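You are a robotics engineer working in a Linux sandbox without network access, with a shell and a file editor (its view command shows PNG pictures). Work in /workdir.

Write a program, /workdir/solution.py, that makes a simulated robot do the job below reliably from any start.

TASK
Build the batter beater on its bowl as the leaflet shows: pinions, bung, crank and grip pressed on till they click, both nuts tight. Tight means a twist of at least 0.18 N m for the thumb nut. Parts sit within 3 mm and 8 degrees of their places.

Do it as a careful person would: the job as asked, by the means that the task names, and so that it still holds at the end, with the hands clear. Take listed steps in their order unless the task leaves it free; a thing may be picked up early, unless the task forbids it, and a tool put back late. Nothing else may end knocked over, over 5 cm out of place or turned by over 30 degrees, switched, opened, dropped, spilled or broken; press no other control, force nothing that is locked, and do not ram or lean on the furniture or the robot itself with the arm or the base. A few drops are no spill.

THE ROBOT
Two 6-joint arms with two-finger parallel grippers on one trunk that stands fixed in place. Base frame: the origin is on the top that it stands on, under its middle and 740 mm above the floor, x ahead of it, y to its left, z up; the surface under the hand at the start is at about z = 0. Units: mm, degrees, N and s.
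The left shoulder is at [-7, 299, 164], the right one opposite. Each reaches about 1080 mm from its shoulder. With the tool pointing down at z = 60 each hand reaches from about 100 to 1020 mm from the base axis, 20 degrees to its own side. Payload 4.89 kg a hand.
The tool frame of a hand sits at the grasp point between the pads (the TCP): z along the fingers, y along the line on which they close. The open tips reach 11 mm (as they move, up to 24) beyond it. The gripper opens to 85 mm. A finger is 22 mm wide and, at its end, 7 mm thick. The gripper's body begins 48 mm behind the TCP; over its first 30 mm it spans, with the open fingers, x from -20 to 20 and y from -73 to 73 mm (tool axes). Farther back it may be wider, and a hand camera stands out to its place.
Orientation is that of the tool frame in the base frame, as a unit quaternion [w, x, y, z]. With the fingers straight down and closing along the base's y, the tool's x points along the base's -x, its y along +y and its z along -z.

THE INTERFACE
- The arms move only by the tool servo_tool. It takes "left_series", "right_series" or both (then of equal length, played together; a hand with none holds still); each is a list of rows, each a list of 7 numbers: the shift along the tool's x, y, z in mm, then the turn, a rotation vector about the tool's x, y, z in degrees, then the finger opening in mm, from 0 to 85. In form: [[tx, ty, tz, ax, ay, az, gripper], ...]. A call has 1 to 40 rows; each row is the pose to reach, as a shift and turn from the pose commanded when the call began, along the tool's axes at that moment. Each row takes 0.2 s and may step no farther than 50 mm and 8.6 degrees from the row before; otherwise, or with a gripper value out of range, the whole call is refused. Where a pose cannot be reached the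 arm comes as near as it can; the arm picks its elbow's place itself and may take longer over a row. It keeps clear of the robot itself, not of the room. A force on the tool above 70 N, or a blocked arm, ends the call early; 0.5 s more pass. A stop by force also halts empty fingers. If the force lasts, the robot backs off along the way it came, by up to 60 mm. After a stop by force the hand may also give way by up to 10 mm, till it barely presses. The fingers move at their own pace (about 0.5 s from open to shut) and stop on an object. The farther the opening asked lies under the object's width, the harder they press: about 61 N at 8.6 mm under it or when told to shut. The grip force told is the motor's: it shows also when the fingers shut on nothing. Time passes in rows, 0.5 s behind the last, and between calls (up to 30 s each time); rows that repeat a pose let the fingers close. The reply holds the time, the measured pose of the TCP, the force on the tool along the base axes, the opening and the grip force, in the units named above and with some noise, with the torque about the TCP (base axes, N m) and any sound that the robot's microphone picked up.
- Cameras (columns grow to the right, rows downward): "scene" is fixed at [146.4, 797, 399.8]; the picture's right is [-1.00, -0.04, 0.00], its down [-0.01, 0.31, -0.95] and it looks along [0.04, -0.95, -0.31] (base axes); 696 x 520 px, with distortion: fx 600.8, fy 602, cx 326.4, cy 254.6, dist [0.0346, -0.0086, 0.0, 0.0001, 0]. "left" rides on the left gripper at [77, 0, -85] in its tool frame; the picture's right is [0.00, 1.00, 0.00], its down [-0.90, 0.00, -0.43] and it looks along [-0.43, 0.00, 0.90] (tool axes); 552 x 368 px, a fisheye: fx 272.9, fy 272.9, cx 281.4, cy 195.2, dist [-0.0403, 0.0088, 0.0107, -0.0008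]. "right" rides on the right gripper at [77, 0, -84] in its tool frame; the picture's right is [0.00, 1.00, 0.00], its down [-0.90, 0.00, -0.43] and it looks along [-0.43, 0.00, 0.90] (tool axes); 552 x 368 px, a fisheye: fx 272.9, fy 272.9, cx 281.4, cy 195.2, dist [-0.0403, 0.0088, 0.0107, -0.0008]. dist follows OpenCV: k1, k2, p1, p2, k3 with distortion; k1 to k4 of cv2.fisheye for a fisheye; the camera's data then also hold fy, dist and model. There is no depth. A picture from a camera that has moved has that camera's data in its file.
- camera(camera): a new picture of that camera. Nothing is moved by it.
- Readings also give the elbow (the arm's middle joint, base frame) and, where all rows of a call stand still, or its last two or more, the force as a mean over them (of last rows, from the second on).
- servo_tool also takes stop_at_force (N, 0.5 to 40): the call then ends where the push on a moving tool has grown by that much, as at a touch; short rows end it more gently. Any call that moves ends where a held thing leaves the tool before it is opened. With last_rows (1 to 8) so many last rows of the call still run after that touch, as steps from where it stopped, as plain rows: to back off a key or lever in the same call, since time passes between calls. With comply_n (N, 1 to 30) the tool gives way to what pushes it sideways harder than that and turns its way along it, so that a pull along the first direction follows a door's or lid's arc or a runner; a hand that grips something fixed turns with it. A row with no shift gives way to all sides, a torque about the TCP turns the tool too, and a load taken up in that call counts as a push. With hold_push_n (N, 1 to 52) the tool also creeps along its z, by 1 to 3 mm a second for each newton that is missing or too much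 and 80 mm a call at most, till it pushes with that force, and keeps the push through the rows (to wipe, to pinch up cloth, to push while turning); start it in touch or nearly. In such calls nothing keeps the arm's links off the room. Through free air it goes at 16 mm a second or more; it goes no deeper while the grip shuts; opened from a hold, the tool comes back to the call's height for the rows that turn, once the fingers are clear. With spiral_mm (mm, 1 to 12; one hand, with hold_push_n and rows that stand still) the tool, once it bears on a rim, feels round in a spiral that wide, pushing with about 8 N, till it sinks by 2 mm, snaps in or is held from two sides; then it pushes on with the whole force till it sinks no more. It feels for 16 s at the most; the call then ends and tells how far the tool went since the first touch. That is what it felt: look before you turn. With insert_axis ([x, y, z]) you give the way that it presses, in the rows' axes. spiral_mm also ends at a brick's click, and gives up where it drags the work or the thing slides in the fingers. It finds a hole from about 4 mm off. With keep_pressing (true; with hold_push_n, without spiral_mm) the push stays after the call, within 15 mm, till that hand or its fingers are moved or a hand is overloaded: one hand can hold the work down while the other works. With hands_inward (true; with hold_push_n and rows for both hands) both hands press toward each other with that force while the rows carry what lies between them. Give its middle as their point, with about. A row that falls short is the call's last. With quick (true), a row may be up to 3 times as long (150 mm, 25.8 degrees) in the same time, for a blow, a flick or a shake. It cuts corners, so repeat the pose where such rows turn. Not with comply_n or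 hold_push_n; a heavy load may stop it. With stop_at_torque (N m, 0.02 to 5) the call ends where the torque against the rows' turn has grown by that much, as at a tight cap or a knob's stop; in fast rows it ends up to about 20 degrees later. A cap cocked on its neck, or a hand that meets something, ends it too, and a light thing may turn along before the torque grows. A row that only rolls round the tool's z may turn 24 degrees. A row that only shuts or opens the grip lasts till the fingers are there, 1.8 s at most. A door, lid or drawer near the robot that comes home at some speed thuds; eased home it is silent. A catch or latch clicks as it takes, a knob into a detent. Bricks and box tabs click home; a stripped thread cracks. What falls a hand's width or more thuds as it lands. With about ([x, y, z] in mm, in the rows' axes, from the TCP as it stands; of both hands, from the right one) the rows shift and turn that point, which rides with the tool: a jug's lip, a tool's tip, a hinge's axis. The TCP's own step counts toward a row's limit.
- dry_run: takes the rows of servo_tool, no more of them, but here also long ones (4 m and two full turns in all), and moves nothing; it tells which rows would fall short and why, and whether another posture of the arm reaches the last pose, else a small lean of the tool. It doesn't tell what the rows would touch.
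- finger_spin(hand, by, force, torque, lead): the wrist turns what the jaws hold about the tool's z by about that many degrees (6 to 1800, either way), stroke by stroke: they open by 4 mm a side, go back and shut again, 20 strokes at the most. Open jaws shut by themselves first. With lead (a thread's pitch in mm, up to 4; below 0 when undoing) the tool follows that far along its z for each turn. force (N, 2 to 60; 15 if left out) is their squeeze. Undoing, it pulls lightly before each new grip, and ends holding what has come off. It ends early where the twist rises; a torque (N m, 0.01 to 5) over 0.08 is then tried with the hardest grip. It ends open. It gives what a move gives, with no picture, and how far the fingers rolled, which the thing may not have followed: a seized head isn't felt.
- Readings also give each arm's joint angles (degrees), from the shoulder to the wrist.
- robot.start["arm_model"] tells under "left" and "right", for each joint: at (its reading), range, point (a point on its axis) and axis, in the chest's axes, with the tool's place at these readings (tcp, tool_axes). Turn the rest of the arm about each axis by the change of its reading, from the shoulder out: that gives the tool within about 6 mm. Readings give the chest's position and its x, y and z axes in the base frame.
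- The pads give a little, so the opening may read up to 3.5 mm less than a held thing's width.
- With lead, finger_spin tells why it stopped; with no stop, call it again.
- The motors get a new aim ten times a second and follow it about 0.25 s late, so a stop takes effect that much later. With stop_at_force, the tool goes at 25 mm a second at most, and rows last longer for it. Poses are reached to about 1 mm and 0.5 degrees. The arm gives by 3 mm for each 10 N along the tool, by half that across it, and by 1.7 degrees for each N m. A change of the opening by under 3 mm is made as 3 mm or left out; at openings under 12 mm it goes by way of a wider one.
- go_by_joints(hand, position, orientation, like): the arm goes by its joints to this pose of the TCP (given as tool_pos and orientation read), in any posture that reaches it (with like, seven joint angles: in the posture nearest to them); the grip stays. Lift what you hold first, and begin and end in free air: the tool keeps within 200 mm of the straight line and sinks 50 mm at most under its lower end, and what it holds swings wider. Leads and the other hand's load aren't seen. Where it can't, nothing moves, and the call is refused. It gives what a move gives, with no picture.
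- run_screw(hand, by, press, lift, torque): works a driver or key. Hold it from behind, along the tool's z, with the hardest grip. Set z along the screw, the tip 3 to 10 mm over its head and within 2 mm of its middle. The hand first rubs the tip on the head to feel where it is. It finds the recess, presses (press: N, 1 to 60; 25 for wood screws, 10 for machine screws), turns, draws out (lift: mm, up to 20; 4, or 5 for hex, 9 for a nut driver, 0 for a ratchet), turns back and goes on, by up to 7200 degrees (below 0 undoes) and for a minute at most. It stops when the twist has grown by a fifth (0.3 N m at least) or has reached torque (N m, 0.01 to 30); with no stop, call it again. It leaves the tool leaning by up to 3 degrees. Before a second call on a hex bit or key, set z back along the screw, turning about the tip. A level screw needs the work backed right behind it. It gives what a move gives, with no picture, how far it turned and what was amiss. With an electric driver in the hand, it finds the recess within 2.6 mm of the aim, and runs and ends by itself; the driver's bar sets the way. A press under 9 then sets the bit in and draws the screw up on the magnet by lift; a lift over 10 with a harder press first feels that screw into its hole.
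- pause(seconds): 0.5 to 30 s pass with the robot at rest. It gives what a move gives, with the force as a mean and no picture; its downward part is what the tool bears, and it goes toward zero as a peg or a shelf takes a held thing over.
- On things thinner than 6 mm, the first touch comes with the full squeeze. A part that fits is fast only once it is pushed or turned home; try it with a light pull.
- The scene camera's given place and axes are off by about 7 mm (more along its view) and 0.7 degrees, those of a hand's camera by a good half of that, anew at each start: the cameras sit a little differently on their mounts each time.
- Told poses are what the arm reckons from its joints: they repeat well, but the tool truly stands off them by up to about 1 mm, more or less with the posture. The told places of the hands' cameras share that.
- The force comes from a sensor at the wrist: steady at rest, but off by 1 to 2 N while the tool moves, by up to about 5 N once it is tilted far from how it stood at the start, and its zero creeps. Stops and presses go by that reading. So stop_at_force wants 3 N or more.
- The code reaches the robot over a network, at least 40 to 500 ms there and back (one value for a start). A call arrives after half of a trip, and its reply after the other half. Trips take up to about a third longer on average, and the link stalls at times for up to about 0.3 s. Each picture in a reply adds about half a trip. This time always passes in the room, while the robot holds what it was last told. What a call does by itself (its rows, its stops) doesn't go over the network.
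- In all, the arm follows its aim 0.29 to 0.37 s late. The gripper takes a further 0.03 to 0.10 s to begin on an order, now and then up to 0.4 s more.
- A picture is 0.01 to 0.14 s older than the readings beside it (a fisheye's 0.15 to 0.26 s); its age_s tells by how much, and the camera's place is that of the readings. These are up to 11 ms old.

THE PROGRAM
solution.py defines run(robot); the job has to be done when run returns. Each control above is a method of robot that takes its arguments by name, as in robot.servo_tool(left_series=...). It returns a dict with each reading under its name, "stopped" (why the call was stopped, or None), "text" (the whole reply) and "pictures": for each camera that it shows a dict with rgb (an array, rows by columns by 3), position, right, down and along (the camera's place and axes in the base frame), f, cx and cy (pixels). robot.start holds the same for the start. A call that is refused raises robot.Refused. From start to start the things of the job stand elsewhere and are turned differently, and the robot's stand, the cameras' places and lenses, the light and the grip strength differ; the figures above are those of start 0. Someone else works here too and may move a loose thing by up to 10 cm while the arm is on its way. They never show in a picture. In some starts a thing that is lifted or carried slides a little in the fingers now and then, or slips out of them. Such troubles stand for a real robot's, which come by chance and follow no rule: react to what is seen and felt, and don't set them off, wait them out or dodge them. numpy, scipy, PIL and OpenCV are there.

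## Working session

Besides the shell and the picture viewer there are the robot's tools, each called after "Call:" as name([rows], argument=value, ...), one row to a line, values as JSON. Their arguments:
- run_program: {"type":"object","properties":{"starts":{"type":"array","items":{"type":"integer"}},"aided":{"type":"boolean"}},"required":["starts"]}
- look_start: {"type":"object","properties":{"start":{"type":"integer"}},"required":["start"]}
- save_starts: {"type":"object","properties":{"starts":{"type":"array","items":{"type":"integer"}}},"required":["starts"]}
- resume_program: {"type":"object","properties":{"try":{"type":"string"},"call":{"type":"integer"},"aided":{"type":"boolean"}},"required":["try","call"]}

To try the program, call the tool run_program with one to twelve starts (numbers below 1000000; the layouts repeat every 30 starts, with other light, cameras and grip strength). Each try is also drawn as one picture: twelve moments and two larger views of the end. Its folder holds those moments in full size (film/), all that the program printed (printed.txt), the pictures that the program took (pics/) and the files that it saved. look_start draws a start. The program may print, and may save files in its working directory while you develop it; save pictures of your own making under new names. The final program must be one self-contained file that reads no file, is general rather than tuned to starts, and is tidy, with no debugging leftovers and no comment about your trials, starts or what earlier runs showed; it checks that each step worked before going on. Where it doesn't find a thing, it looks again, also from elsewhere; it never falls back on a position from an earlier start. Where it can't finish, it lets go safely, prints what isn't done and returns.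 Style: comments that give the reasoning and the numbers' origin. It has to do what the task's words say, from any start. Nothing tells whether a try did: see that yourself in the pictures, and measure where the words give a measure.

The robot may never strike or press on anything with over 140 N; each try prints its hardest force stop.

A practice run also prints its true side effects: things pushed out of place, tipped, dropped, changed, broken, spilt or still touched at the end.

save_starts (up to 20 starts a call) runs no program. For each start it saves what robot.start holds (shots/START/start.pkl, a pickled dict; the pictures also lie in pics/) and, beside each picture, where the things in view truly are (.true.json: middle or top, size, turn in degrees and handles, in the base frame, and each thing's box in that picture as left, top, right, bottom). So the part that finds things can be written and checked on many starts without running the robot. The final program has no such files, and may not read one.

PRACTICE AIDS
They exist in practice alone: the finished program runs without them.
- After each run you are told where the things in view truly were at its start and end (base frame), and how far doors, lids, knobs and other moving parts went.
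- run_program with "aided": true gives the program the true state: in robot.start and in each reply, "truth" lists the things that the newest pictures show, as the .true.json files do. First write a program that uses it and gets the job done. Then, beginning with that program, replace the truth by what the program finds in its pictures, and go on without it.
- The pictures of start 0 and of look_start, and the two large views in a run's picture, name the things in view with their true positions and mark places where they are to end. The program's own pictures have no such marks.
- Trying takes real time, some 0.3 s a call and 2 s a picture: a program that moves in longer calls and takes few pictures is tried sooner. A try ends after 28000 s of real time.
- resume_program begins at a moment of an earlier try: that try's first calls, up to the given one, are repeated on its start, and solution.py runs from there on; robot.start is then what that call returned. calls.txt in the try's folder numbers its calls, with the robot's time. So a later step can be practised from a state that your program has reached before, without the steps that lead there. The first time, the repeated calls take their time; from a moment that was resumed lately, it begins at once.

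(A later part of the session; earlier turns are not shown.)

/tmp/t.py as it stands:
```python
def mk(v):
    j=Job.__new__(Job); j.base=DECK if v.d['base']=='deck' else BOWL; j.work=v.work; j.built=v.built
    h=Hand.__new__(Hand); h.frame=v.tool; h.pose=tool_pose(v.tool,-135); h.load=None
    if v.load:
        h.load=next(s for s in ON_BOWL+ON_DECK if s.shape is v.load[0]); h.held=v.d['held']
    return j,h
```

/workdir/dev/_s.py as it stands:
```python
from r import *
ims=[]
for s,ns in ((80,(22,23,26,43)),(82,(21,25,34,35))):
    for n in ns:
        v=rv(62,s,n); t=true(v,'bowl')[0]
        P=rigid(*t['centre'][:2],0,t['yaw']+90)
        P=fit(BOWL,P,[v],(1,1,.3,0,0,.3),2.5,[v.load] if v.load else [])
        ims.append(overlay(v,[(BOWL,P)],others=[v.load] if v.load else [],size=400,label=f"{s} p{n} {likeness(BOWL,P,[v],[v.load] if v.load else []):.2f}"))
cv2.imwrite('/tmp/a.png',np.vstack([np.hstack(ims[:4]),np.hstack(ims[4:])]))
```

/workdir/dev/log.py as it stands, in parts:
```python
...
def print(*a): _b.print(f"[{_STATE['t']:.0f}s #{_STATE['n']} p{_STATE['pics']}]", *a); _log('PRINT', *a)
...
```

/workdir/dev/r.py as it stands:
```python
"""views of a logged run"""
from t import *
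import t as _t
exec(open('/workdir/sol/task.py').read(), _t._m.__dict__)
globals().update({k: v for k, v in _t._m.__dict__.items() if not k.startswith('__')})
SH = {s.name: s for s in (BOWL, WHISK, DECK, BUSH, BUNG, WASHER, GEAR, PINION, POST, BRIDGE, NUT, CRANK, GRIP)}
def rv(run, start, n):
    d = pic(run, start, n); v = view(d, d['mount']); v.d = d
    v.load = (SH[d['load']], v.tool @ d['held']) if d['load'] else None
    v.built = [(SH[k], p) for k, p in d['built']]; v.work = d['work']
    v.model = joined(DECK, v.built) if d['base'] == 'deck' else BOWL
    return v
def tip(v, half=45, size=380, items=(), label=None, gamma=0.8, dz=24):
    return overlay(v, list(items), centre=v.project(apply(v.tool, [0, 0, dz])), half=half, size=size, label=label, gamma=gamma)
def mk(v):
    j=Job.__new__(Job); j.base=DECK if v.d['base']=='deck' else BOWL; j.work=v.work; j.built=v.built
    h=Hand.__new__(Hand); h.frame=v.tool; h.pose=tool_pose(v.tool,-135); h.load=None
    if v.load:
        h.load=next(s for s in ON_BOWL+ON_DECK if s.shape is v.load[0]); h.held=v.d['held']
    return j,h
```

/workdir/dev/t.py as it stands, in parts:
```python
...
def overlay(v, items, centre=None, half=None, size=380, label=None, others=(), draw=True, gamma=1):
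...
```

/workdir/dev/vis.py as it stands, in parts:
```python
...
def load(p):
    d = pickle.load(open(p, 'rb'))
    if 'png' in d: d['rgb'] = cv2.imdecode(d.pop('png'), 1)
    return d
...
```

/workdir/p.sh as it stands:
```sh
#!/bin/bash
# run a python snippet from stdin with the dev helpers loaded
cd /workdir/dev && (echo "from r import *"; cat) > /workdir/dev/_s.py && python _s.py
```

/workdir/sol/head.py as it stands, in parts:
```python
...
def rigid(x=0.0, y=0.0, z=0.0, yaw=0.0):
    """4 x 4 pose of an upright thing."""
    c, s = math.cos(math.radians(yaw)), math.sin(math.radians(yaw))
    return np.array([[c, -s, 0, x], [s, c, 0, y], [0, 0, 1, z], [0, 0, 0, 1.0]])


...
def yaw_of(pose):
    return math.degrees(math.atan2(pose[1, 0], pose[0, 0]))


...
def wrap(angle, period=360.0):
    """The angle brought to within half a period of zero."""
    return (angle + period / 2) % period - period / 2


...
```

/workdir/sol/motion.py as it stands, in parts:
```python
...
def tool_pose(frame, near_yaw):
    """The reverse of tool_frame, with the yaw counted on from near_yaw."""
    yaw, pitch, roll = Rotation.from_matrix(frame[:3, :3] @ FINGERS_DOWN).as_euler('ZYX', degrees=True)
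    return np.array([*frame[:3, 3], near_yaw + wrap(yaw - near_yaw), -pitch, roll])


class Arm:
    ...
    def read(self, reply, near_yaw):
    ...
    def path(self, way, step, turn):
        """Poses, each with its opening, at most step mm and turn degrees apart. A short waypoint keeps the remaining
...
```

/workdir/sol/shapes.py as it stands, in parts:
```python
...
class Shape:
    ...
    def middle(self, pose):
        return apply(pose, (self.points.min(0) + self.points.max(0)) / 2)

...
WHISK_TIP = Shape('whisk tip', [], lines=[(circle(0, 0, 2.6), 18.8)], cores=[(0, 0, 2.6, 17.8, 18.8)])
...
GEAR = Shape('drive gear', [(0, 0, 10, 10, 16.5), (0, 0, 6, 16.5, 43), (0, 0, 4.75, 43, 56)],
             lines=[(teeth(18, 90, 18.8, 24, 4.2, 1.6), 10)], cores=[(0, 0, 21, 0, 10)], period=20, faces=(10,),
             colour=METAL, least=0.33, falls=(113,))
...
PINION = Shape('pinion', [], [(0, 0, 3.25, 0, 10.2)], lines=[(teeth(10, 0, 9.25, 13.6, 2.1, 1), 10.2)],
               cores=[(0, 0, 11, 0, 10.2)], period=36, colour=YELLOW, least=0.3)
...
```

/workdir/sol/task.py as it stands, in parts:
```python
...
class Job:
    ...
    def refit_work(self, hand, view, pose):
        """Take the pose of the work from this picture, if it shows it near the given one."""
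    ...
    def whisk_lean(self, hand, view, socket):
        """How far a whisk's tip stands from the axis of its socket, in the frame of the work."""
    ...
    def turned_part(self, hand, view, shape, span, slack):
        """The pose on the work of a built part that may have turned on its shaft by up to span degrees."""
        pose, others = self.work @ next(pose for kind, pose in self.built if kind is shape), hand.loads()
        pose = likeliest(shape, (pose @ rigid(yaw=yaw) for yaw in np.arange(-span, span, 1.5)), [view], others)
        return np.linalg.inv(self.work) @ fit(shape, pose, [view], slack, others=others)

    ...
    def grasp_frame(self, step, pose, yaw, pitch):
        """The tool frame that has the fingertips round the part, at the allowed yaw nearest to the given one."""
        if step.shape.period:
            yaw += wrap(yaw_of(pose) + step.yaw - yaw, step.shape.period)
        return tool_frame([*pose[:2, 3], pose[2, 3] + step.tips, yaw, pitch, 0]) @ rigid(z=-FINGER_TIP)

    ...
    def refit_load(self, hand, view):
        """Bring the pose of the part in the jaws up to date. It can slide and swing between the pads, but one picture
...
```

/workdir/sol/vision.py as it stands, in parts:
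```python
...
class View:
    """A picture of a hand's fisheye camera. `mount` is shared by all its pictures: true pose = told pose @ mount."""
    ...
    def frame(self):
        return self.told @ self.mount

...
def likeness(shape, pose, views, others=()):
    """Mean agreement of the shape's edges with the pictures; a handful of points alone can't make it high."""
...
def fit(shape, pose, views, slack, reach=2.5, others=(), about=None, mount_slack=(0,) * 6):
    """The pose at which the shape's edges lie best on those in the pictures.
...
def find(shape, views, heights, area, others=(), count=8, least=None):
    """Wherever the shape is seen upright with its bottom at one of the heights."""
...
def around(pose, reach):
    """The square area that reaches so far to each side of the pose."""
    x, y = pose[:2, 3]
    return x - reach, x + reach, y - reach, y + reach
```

View /tmp/a.png

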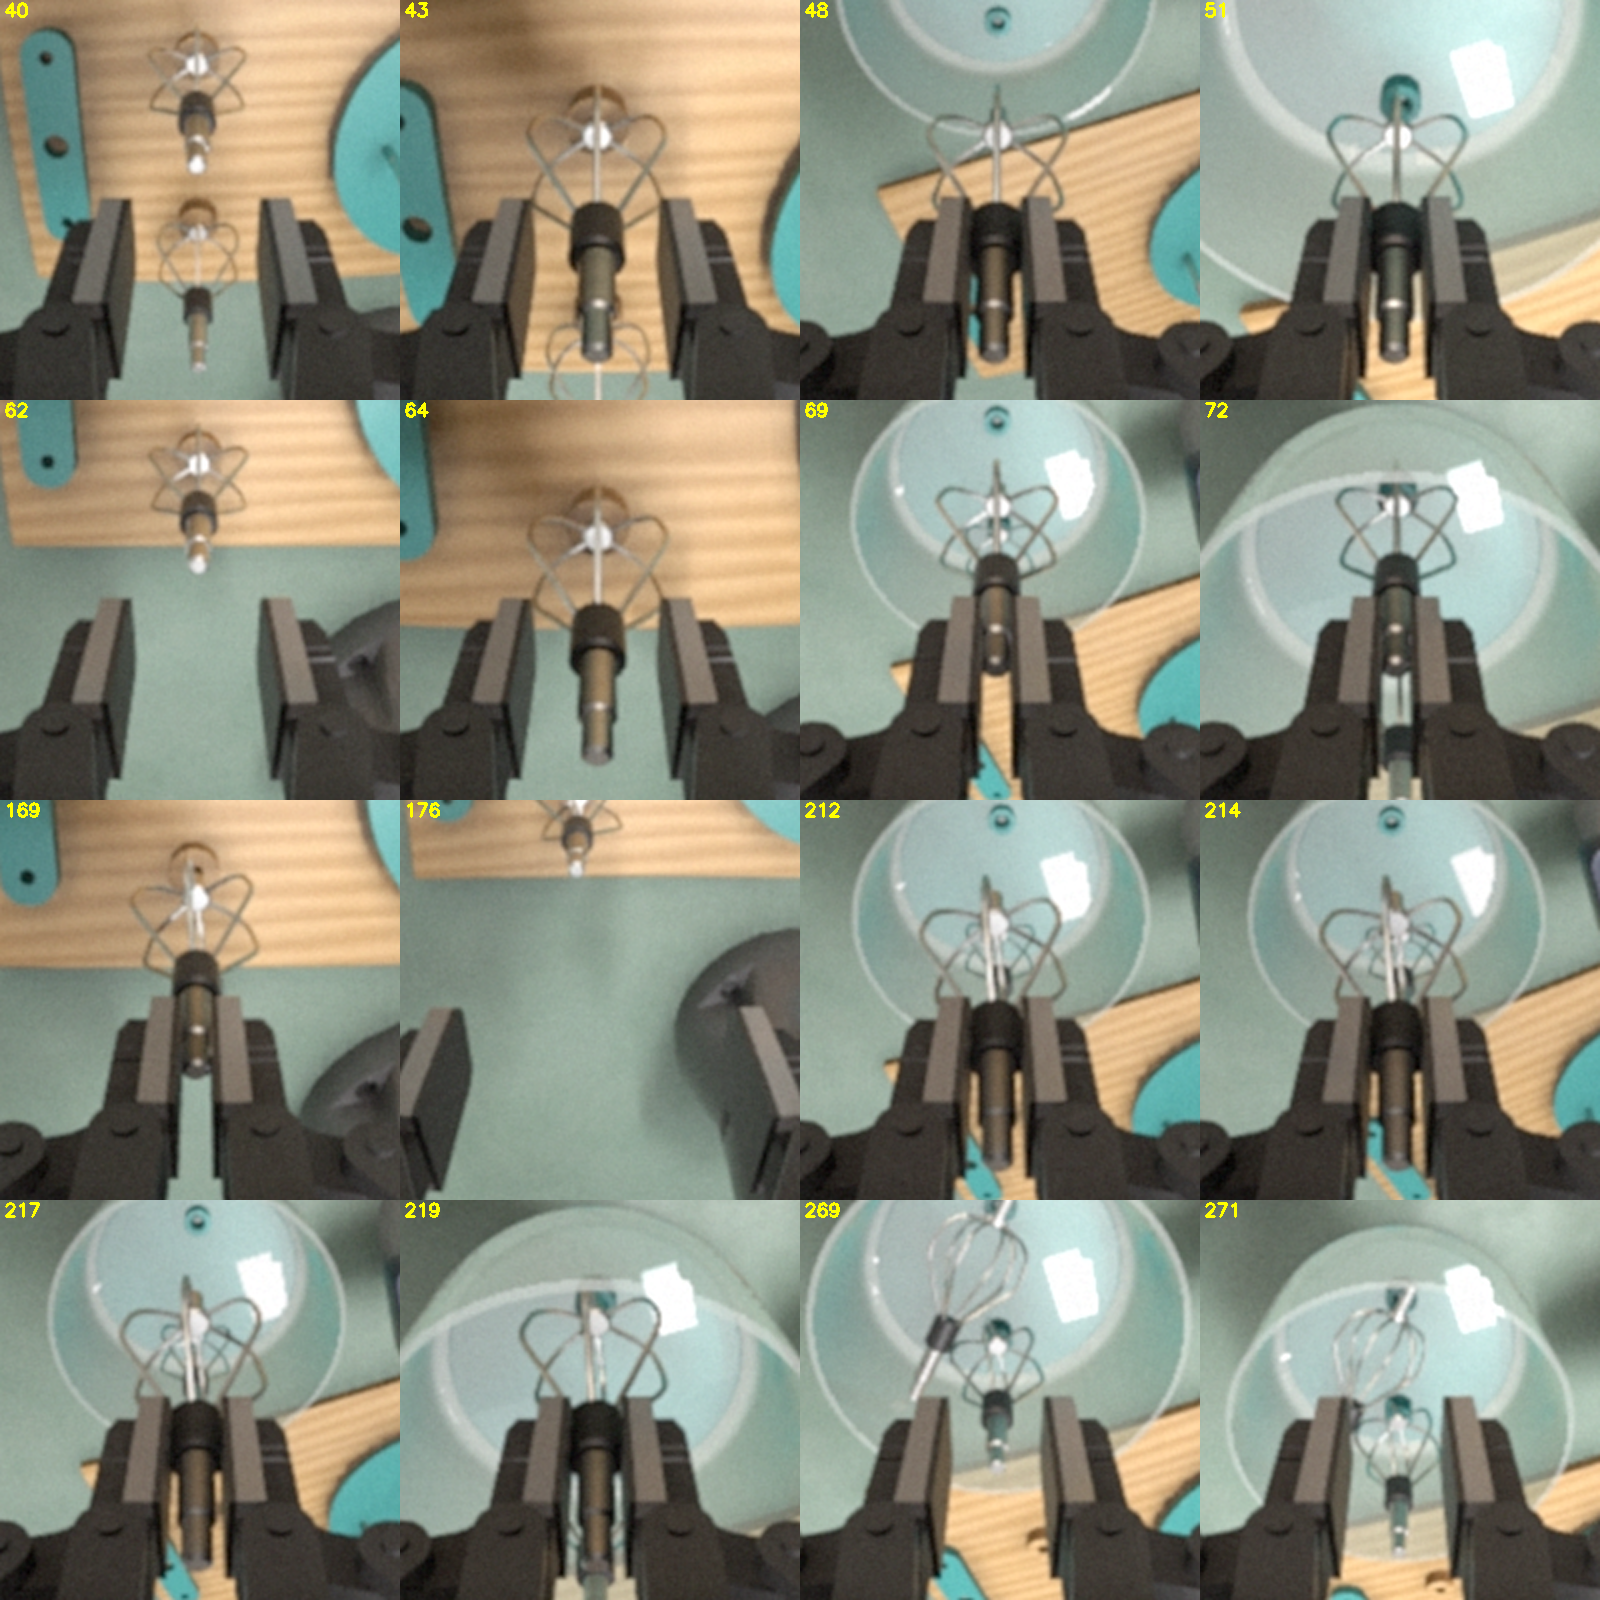

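```bash
cd /workdir && python - <<'E'
import cv2,numpy as np
def crop(r,n,h='left',box=(191,130,371,310)):
    im=cv2.imread(f'runs/{r}/pics/{n:03d}_{h}.png')[box[1]:box[3],box[0]:box[2]]
    im=cv2.resize(im,(400,400),interpolation=cv2.INTER_CUBIC); im=(255*(im/255)**.8).astype(np.uint8)
    cv2.putText(im,str(n),(4,16),0,.6,(0,255,255),2); return im
ims=[crop('061_start85',n) for n in [303,305,309,311,318,326,328,333,335,343,348,359]]+[crop('061_start82',n,'right',(181,100,381,300)) for n in (179,181,206,208)]
cv2.imwrite('/tmp/a.png',np.vstack([np.hstack(ims[i:i+4]) for i in range(0,16,4)]))
E
awk 'NR>=225' runs/061_start85/calls.txt | awk '{printf "%s:%s:%s ", $1,$2,substr($4,1,1)}'
```

```text
225:384.9:s 226:385.8:s 227:386.7:s 228:390.2:s 229:391.7:s 230:393.4:s 231:393.5:c 232:393.9:d 233:396.2:s 234:396.3:c 235:400.4:s 236:400.5:c 237:401.7:s 238:403.0:s 239:404.7:s 240:406.4:s 241:406.6:c 242:408.3:s 243:408.4:c 244:410.0:s 245:410.1:c 246:426.6:d 247:428.4:s 248:428.6:c 249:432.8:s 250:432.9:c 251:434.1:s 252:435.4:s 253:438.1:s 254:438.2:c 255:442.3:s 256:442.4:c 257:444.4:s 258:445.2:s 259:447.9:s 260:449.4:s 261:451.1:s 262:451.2:c 263:451.7:d 264:454.2:s 265:454.3:c 266:458.3:s 267:458.4:c 268:460.3:s 269:461.6:s 270:464.5:s 271:464.6:c 272:469.6:s 273:469.7:c 274:471.2:s 275:472.2:s 276:474.4:s 277:475.9:s 278:477.8:s 279:477.9:c 280:479.8:s 281:482.2:s 282:483.9:s 283:485.7:s 284:486.8:s 285:487.0:d 286:490.5:s 287:490.7:c 288:494.9:s 289:495.0:c 290:496.7:s 291:498.0:s 292:501.0:s 293:501.1:c 294:506.2:s 295:506.3:c 296:508.3:s 297:510.3:s 298:511.2:s 299:512.1:s 300:513.6:s 301:515.1:s 302:516.8:s 303:516.9:c 304:518.6:s 305:520.1:s 306:521.0:s 307:522.7:s 308:522.8:c 309:524.7:s 310:526.2:s 311:527.1:s 312:528.8:s 313:528.9:c 314:530.8:s 315:532.2:s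 316:533.1:s 317:534.8:s 318:534.9:c 319:536.0:s 320:537.0:s 
```

View /tmp/a.png

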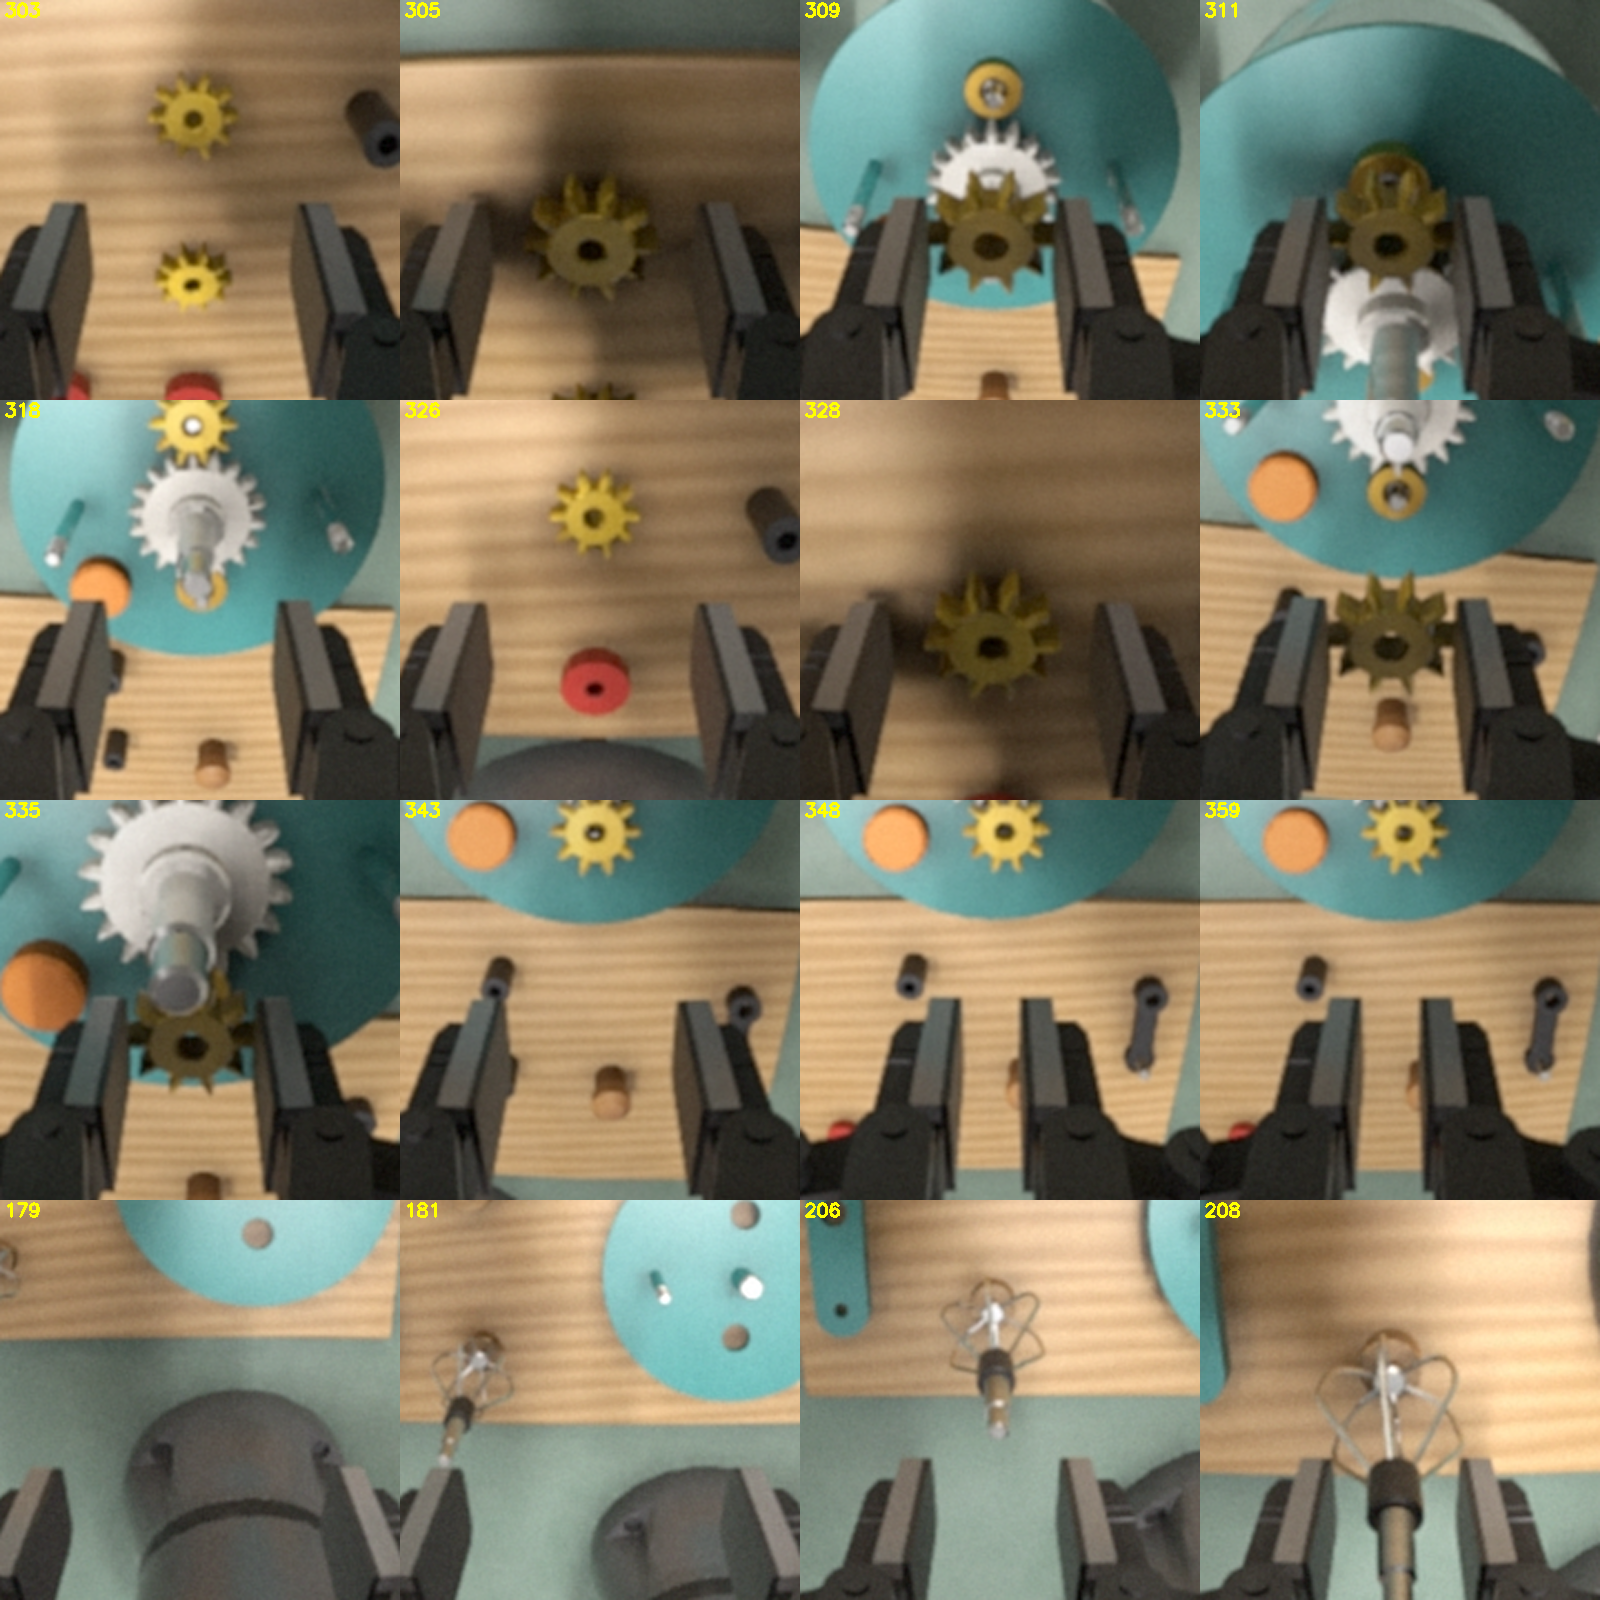

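```bash
cd /workdir && cat >> dev/r.py <<'E'
import json as _json
def raw(run, start, n, hand, like, gap):
    """a picture of a run without log; like = a logged view of the same start and hand (for the mount)"""
    b = f'/workdir/runs/{run:03d}_start{start}/pics/{n:03d}_{hand}'
    d = _json.load(open(b + '.json')); d['rgb'] = cv2.imread(b + '.png')[..., ::-1]
    v = View(d, like.mount, np.eye(4), gap); v.tool = v.told @ np.linalg.inv(like.told) @ like.tool
    return v
E
grep -n "==== pinion" -A32 runs/062_start85/log.txt | grep "pic\|work\|peg\|held\|turned\|lined\|seat\|inserted" | cut -c1-170
./p.sh <<'E'
L=rv(62,85,75); print(L.d['load'],[k for k,_ in L.d['built']])
E
```

```text
380-  pic p065 #239
382-  pic p066 #241
387-  pic p067 #245
388-* held [-0.27, 0.63, -26.34, -0.06, -0.11, -87.98] like 0.46
389-* work True [165.43, -26.03, 93.15, 0.07, -0.05, 5.18] like 0.69 [([166.0, -26.0, 109.0], -85.0, 0)]
390-* turned [-0.16, -0.18, 8.83, 0.0, 0.0, 0.75]
391-* peg [-0.13  0.23]
393-  pic p068 #247
394-* held [-0.27, 0.67, -26.84, -0.06, -0.11, -88.19] like 0.43
395-* work True [165.29, -25.97, 93.9, 0.04, -0.03, 4.77] like 0.64 [([166.0, -26.0, 109.0], -85.0, 0)]
399-  lined [-0.13 34.23] miss [-0.65  0.07] z 22.0
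401-* inserted pinion height 12.3 seat 8.5
404-  pic p069 #253
405-* work True [165.33, -26.21, 93.8, 0.03, -0.08, 5.57] like 0.64 [([166.0, -26.0, 109.0], -85.0, 0)]
406-* seat pinion [0.34, 33.75, 10.76, 0.0, 0.0, -3.79] like 0.61 [([164.0, 7.0, 109.0], -89.0, 1), ([63.0, -230.0, 15.0], -90.0, 0)]
418-  pic p070 #261
420-  pic p071 #263
425-  pic p072 #267
426-* held [-0.34, 0.48, -25.75, 0.08, 0.05, -87.5] like 0.37
427-* work True [165.77, -26.35, 93.74, 0.08, -0.1, 5.61] like 0.68 [([167.0, -26.0, 109.0], -85.0, 0)]
428-* turned [-0.01, 0.12, 8.85, 0.0, 0.0, 0.56]
429-* peg [-0.1   0.89]
431-  pic p073 #269
432-* held [-0.34, 0.66, -25.63, 0.08, 0.05, -88.07] like 0.41
433-* work True [165.49, -26.52, 94.13, 0.18, -0.09, 5.32] like 0.67 [([167.0, -26.0, 109.0], -85.0, 0)]
436-  lined [ -0.1  -33.11] miss [0.08 0.24] z 22.0
438-* inserted pinion height 11.6 seat 8.5
441-  pic p074 #274
442-* work True [165.47, -25.88, 93.59, 0.05, -0.14, 5.43] like 0.67 [([167.0, -26.0, 109.0], -85.0, 0)]
443-* seat pinion [-0.01, -33.83, 12.3, 0.0, 0.0, -1.19] like 0.63 [([163.0, 8.0, 107.0], -89.0, 0), ([170.0, -61.0, 109.0], -88.0, 1)]
None ['bush', 'bush', 'bung', 'washer', 'drive gear', 'pinion', 'pinion']
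```

```bash
cd /workdir && ./p.sh <<'E'
L=rv(62,85,72); j,h=mk(L)
v=raw(61,85,333,'left',L,27); h.frame=v.tool
j.refit_load(h,v); print('held',six(h.held))
print(j.refit_work(h,v,j.work), six(j.work))
g=j.turned_part(h,v,GEAR,10,(0.3, 0.3, 0.3, 0, 0, 2)); print('gear',six(g))
lean=j.whisk_lean(h,v,(0,-34)); print('lean',lean)
ims=[overlay(v,[(WHISK_TIP,j.work@rigid(*(lean+(0,-34))))],half=22,size=500),overlay(v,[(WHISK_TIP,j.work@rigid(0,-34))],half=22,size=500,draw=False)]
v2=raw(61,85,335,'left',L,27); h.frame=v2.tool
print('held at', six(np.linalg.inv(j.work)@v2.tool@h.held))
j.refit_load(h,v2); print('held',six(h.held)); print(j.refit_work(h,v2,j.work), six(j.work))
print('held at', six(np.linalg.inv(j.work)@v2.tool@h.held))
ims.append(overlay(v2,[(PINION,v2.tool@h.held)],size=500,gamma=.7))
v3=raw(61,85,343,'left',L,35); print(tool_pose(v3.tool,-90), tool_pose(v2.tool,-90))
cv2.imwrite('/tmp/a.png',np.hstack(ims))
E
```

```text
held [  -0.32   -0.25   26.   -127.92 -126.5     0.04]
True [165.51 -26.23  93.7    0.1   -0.11   5.74]
gear [ 0.05  0.06  8.94  0.   -0.    0.43]
lean [0.24 0.86]
held at [  0.47 -28.65  31.2   -0.03   0.32  -1.73]
held [  -0.32   -0.36   26.21 -128.27 -126.15    0.04]
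True [165.47 -26.45  94.09   0.16  -0.11   5.69]
held at [  0.45 -28.41  30.63  -0.09   0.32  -1.36]
[169.83 -79.29 218.23 -88.11  -0.22   0.  ] [169.09 -54.4  150.86 -86.63   0.03  -0.16]
```

View /tmp/a.png

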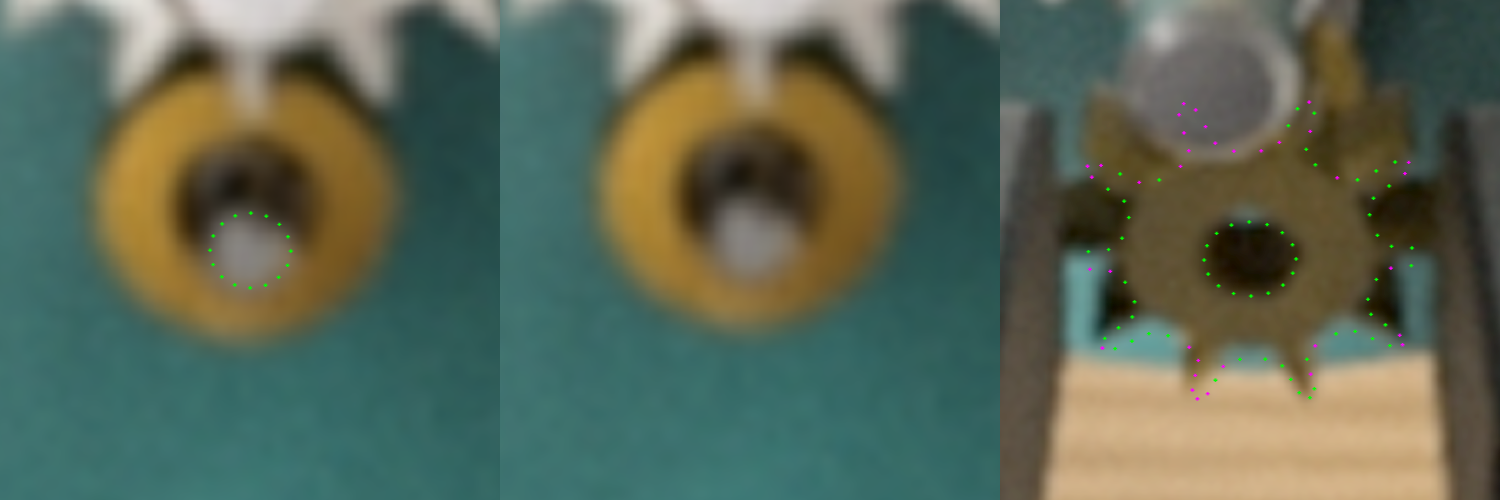

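```bash
cd /workdir && ./p.sh <<'E'
L=rv(62,85,72); j,h=mk(L); step=h.load; shape=PINION
for a,b,c in ((303,305,309),(326,328,333)):
  views=[raw(61,85,a,'left',L,44),raw(61,85,b,'left',L,44)]
  P=rigid(*views[1].tool[:2,3],10)
  pose=find(shape,views[:1],[10],around(P,5),count=3,least=.18)[0][1]; print('found',six(pose))
  pose=fit(shape,pose,views,(1,1,1,.2,.2,3),3.5); print('fit',six(pose),[likeness(shape,pose,[x]) for x in views],'tool',tool_pose(views[1].tool,-90))
  G=j.grasp_frame(step,pose,-90,0); yaw=tool_pose(G,-90)[3]; print('goal',tool_pose(G,-90))
  extra=yaw-step.yaw-yaw_of(pose); pose=pose@rigid(yaw=extra-wrap(extra,36))
  v=raw(61,85,c,'left',L,27)
  for T in (views[1].tool,G):
   for mid in (-.9,-.6,-.3,0):
    h.held=np.linalg.inv(T)@pose; h.held[1,3]=mid; s=h.held.copy(); h.frame=v.tool
    j.refit_load(h,v); print(mid,s[:3,3],round(yaw_of(s),1),'->',h.held[:3,3],round(yaw_of(h.held),1),round(likeness(shape,v.tool@h.held,[v]),2))
E
```

```text
found [  62.1  -163.46   10.      0.      0.     -0.39]
fit [  61.99 -162.92   11.99   -0.01    0.02   -0.2 ] [np.float32(0.48555878), np.float32(0.5523943)] tool [  62.19 -163.15   36.16  -90.29   -0.05    0.12]
goal [  61.99 -162.92   37.99  -90.2    -0.      0.  ]
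-0.9 [ 0.21 -0.9  24.16] 89.9 -> [ 0.19 -0.79 26.92] 89.0 0.48
-0.6 [ 0.21 -0.6  24.16] 89.9 -> [ 0.19 -0.75 26.77] 88.6 0.47
-0.3 [ 0.21 -0.3  24.16] 89.9 -> [ 0.2  -0.55 26.52] 88.6 0.46
0 [ 0.21  0.   24.16] 89.9 -> [ 0.21 -0.48 26.6 ] 88.0 0.45
-0.9 [ 0.  -0.9 26. ] 90.0 -> [-0.   -0.87 26.7 ] 89.8 0.46
-0.6 [ 0.  -0.6 26. ] 90.0 -> [-0.01 -0.53 26.61] 88.9 0.46
-0.3 [ 0.  -0.3 26. ] 90.0 -> [-0.01 -0.42 26.45] 88.6 0.44
0 [ 0.  0. 26.] 90.0 -> [ 0.   -0.31 26.26] 88.8 0.42
found [  62.28 -229.59   10.      0.      0.      0.27]
fit [  62.19 -228.89   12.01   -0.01   -0.01   -0.65] [np.float32(0.52320266), np.float32(0.45069999)] tool [  62.03 -229.62   36.62  -89.75   -0.     -0.13]
goal [  62.19 -228.89   38.01  -90.65   -0.      0.  ]
-0.9 [ 0.73 -0.9  24.62] 90.9 -> [ 0.75 -0.82 24.74] 92.0 0.29
-0.6 [ 0.73 -0.6  24.62] 90.9 -> [ 0.74 -0.68 25.21] 92.0 0.35
-0.3 [ 0.73 -0.3  24.62] 90.9 -> [ 0.72 -0.19 24.6 ] 89.6 0.36
0 [ 0.73  0.   24.62] 90.9 -> [ 0.73 -0.08 24.54] 89.3 0.34
-0.9 [ 0.  -0.9 26. ] 90.0 -> [ 0.03 -0.85 25.78] 91.9 0.32
-0.6 [ 0.  -0.6 26. ] 90.0 -> [-4.84 -0.38 32.33] 89.4 0.49
-0.3 [ 0.  -0.3 26. ] 90.0 -> [-0.   -0.18 25.7 ] 89.3 0.38
0 [ 0.  0. 26.] 90.0 -> [ 0.   -0.09 25.68] 88.9 0.37
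```

```bash
cd /workdir && cat > dev/idx.py <<'E'
"""index of logged pictures: (run, start, n, step, what follows it in the log)"""
import glob,re,os
def index(runs):
    out=[]
    for r in runs:
        for d in sorted(glob.glob(f'/workdir/runs/{r:03d}_start*')):
            s=int(d.split('start')[1]); L=open(d+'/log.txt').read().split('\n'); step=sec=None
            for i,ln in enumerate(L):
                if ln.startswith('===='): step=ln[5:].split(' t=')[0]
                if ln.startswith('--'): sec=ln[3:]; k=0
                m=re.match(r'  pic p(\d+)',ln)
                if m and step and os.path.exists(f'{d}/p{m[1]}.pkl'):
                    nxt=[]
                    for x in L[i+1:]:
                        if not x.startswith('*'): break
                        nxt.append(x)
                    out.append(dict(run=r,start=s,n=int(m[1]),step=step,sec=sec,k=k,nxt=nxt)); k+=1
    return out
E
./p.sh <<'E'
from idx import *
import collections
I=[x for x in index([41,42,60,62]) if x['nxt'] and x['nxt'][0].startswith('* held') and x['k']==0 or (x['step'].startswith('deck') and x['nxt'] and x['nxt'][0].startswith('* held'))]
res=collections.defaultdict(list)
for x in I:
    v=rv(x['run'],x['start'],x['n'])
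    if not v.load: continue
    sh,P=v.load
    pads=v.tool@rigid(z=20); turn=1.5*bool(sh.period)
    P=fit(sh,P,[v],(0,.3,.4,0,0,turn),about=pads); l0=likeness(sh,P,[v])
    ray=sh.middle(P)-v.frame[:3,3]; ray/=np.linalg.norm(ray)
    ls=[]
    for t in range(-12,13,4):
        Q=fit(sh,rigid(*(t*ray))@P,[v],(0,.3,.4,0,0,turn),about=pads); ls.append(likeness(sh,Q,[v]))
    res[sh.name].append([l0]+ls)
for k,r in res.items():
    r=np.array(r); g=np.sort(r[:,1:].max(1)-r[:,0])
    print(f'{k:11s}',len(r),'l0 5%/med',np.percentile(r[:,0],5).round(2),np.median(r[:,0]).round(2),'along ray -12..12',np.median(r[:,1:],0),'gain top',g[-4:])
E
```

```text
whisk       61 l0 5%/med 0.39 0.47 along ray -12..12 [0.15 0.23 0.34 0.47 0.43 0.39 0.31] gain top [0.05 0.06 0.08 0.09]
deck        61 l0 5%/med 0.72 0.76 along ray -12..12 [0.19 0.28 0.41 0.76 0.42 0.3  0.22] gain top [0.   0.   0.01 0.18]
bush        49 l0 5%/med 0.67 0.73 along ray -12..12 [0.48 0.62 0.73 0.73 0.73 0.69 0.62] gain top [0.03 0.05 0.05 0.07]
bung        25 l0 5%/med 0.45 0.5 along ray -12..12 [0.23 0.33 0.4  0.51 0.58 0.55 0.44] gain top [0.11 0.12 0.13 0.17]
washer      24 l0 5%/med 0.53 0.7 along ray -12..12 [0.35 0.47 0.64 0.69 0.69 0.62 0.48] gain top [0.04 0.04 0.06 0.08]
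drive gear  24 l0 5%/med 0.31 0.37 along ray -12..12 [0.12 0.16 0.31 0.38 0.3  0.16 0.1 ] gain top [0.02 0.02 0.02 0.05]
pinion      48 l0 5%/med 0.43 0.53 along ray -12..12 [0.32 0.41 0.48 0.54 0.55 0.54 0.48] gain top [0.09 0.09 0.13 0.22]
post        48 l0 5%/med 0.41 0.53 along ray -12..12 [0.23 0.31 0.43 0.53 0.52 0.48 0.4 ] gain top [0.1  0.11 0.11 0.13]
bridge      24 l0 5%/med 0.61 0.67 along ray -12..12 [0.16 0.22 0.49 0.67 0.59 0.42 0.2 ] gain top [0. 0. 0. 0.]
thumb nut   49 l0 5%/med 0.64 0.75 along ray -12..12 [0.3  0.5  0.61 0.75 0.72 0.58 0.49] gain top [0.05 0.05 0.07 0.35]
crank       24 l0 5%/med 0.52 0.63 along ray -12..12 [0.31 0.42 0.51 0.63 0.6  0.48 0.39] gain top [0.04 0.08 0.09 0.1 ]
grip        24 l0 5%/med 0.56 0.61 along ray -12..12 [0.25 0.34 0.52 0.62 0.6  0.45 0.32] gain top [0.01 0.02 0.02 0.03]
```

```bash
cd /workdir && for r in $(ls runs | cut -c1-3 | sort -u); do python dev/sum.py $((10#$r)) 2>/dev/null | python -c "
import sys
for l in sys.stdin:
    p=l.strip().split(' | ')
    s=[x for x in p if ' slid[' in x]
    if s: print(p[0],s)
"; done; ./p.sh <<'E'
from idx import *
ims=[]
for name in ('bung','pinion','post'):
  I=[x for x in index([60]) if x['nxt'] and x['nxt'][0].startswith('* held') and x['k']==0 and x['step'].startswith(name)]
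  for x in I[1::len(I)//4][:4]:
    v=rv(x['run'],x['start'],x['n']); ims.append(overlay(v,[v.load],size=400,gamma=.7,label=f"{x['start']} {likeness(*v.load,[v]):.2f}"))
cv2.imwrite('/tmp/a.png',np.vstack([np.hstack(ims[i:i+4]) for i in (0,4,8)]))
E
```

```text
021_start16 grip 46 ['pinion:0 slid[0.0, -3.0]x-0 p snap25']
026_start4 grip 49 ['grip:16 slid[0.0, -9.0]x0 !the grip did not go on.', 'grip:26 slid[-0.0, 11.0]x0 !the grip did not go on.', 'grip:1 slid[0.0, -7.0]x0 thud !the grip was not seen on its seat.']
031_start32 grip 54 ['pinion:1 slid[0.0, -3.0]x-1 snap35']
031_start41 grip 51 ['post:16 slid[-4.0, -5.0]x-3 !the post did not go on.']
039_start41 grip 51 ['whisk:11 slid[0.0, 0.0]x59 p p p p p p p p p p !the hand found no way to the whisk.']
040_start43 grip 47 ['post:1 slid[0.0, 3.0]x0']
041_start44 grip 53 ['deck:2 slid[-0.0, -4.0]x-0']
041_start46 grip 55 ['whisk:4 slid[0.0, 0.0]x-12', 'whisk:3 slid[0.0, 0.0]x-75 p p !the whisk slipped out.']
043_start56 grip 50 ['whisk:1 slid[0.0, -0.0]x-11']
047_start45 grip 56 ['whisk:3 slid[-56.0, -17.0]x0 p p p p']
062_start80 grip 51 ['nut:1 slid[0.0, 3.0]x1 13x0.3 p']
```

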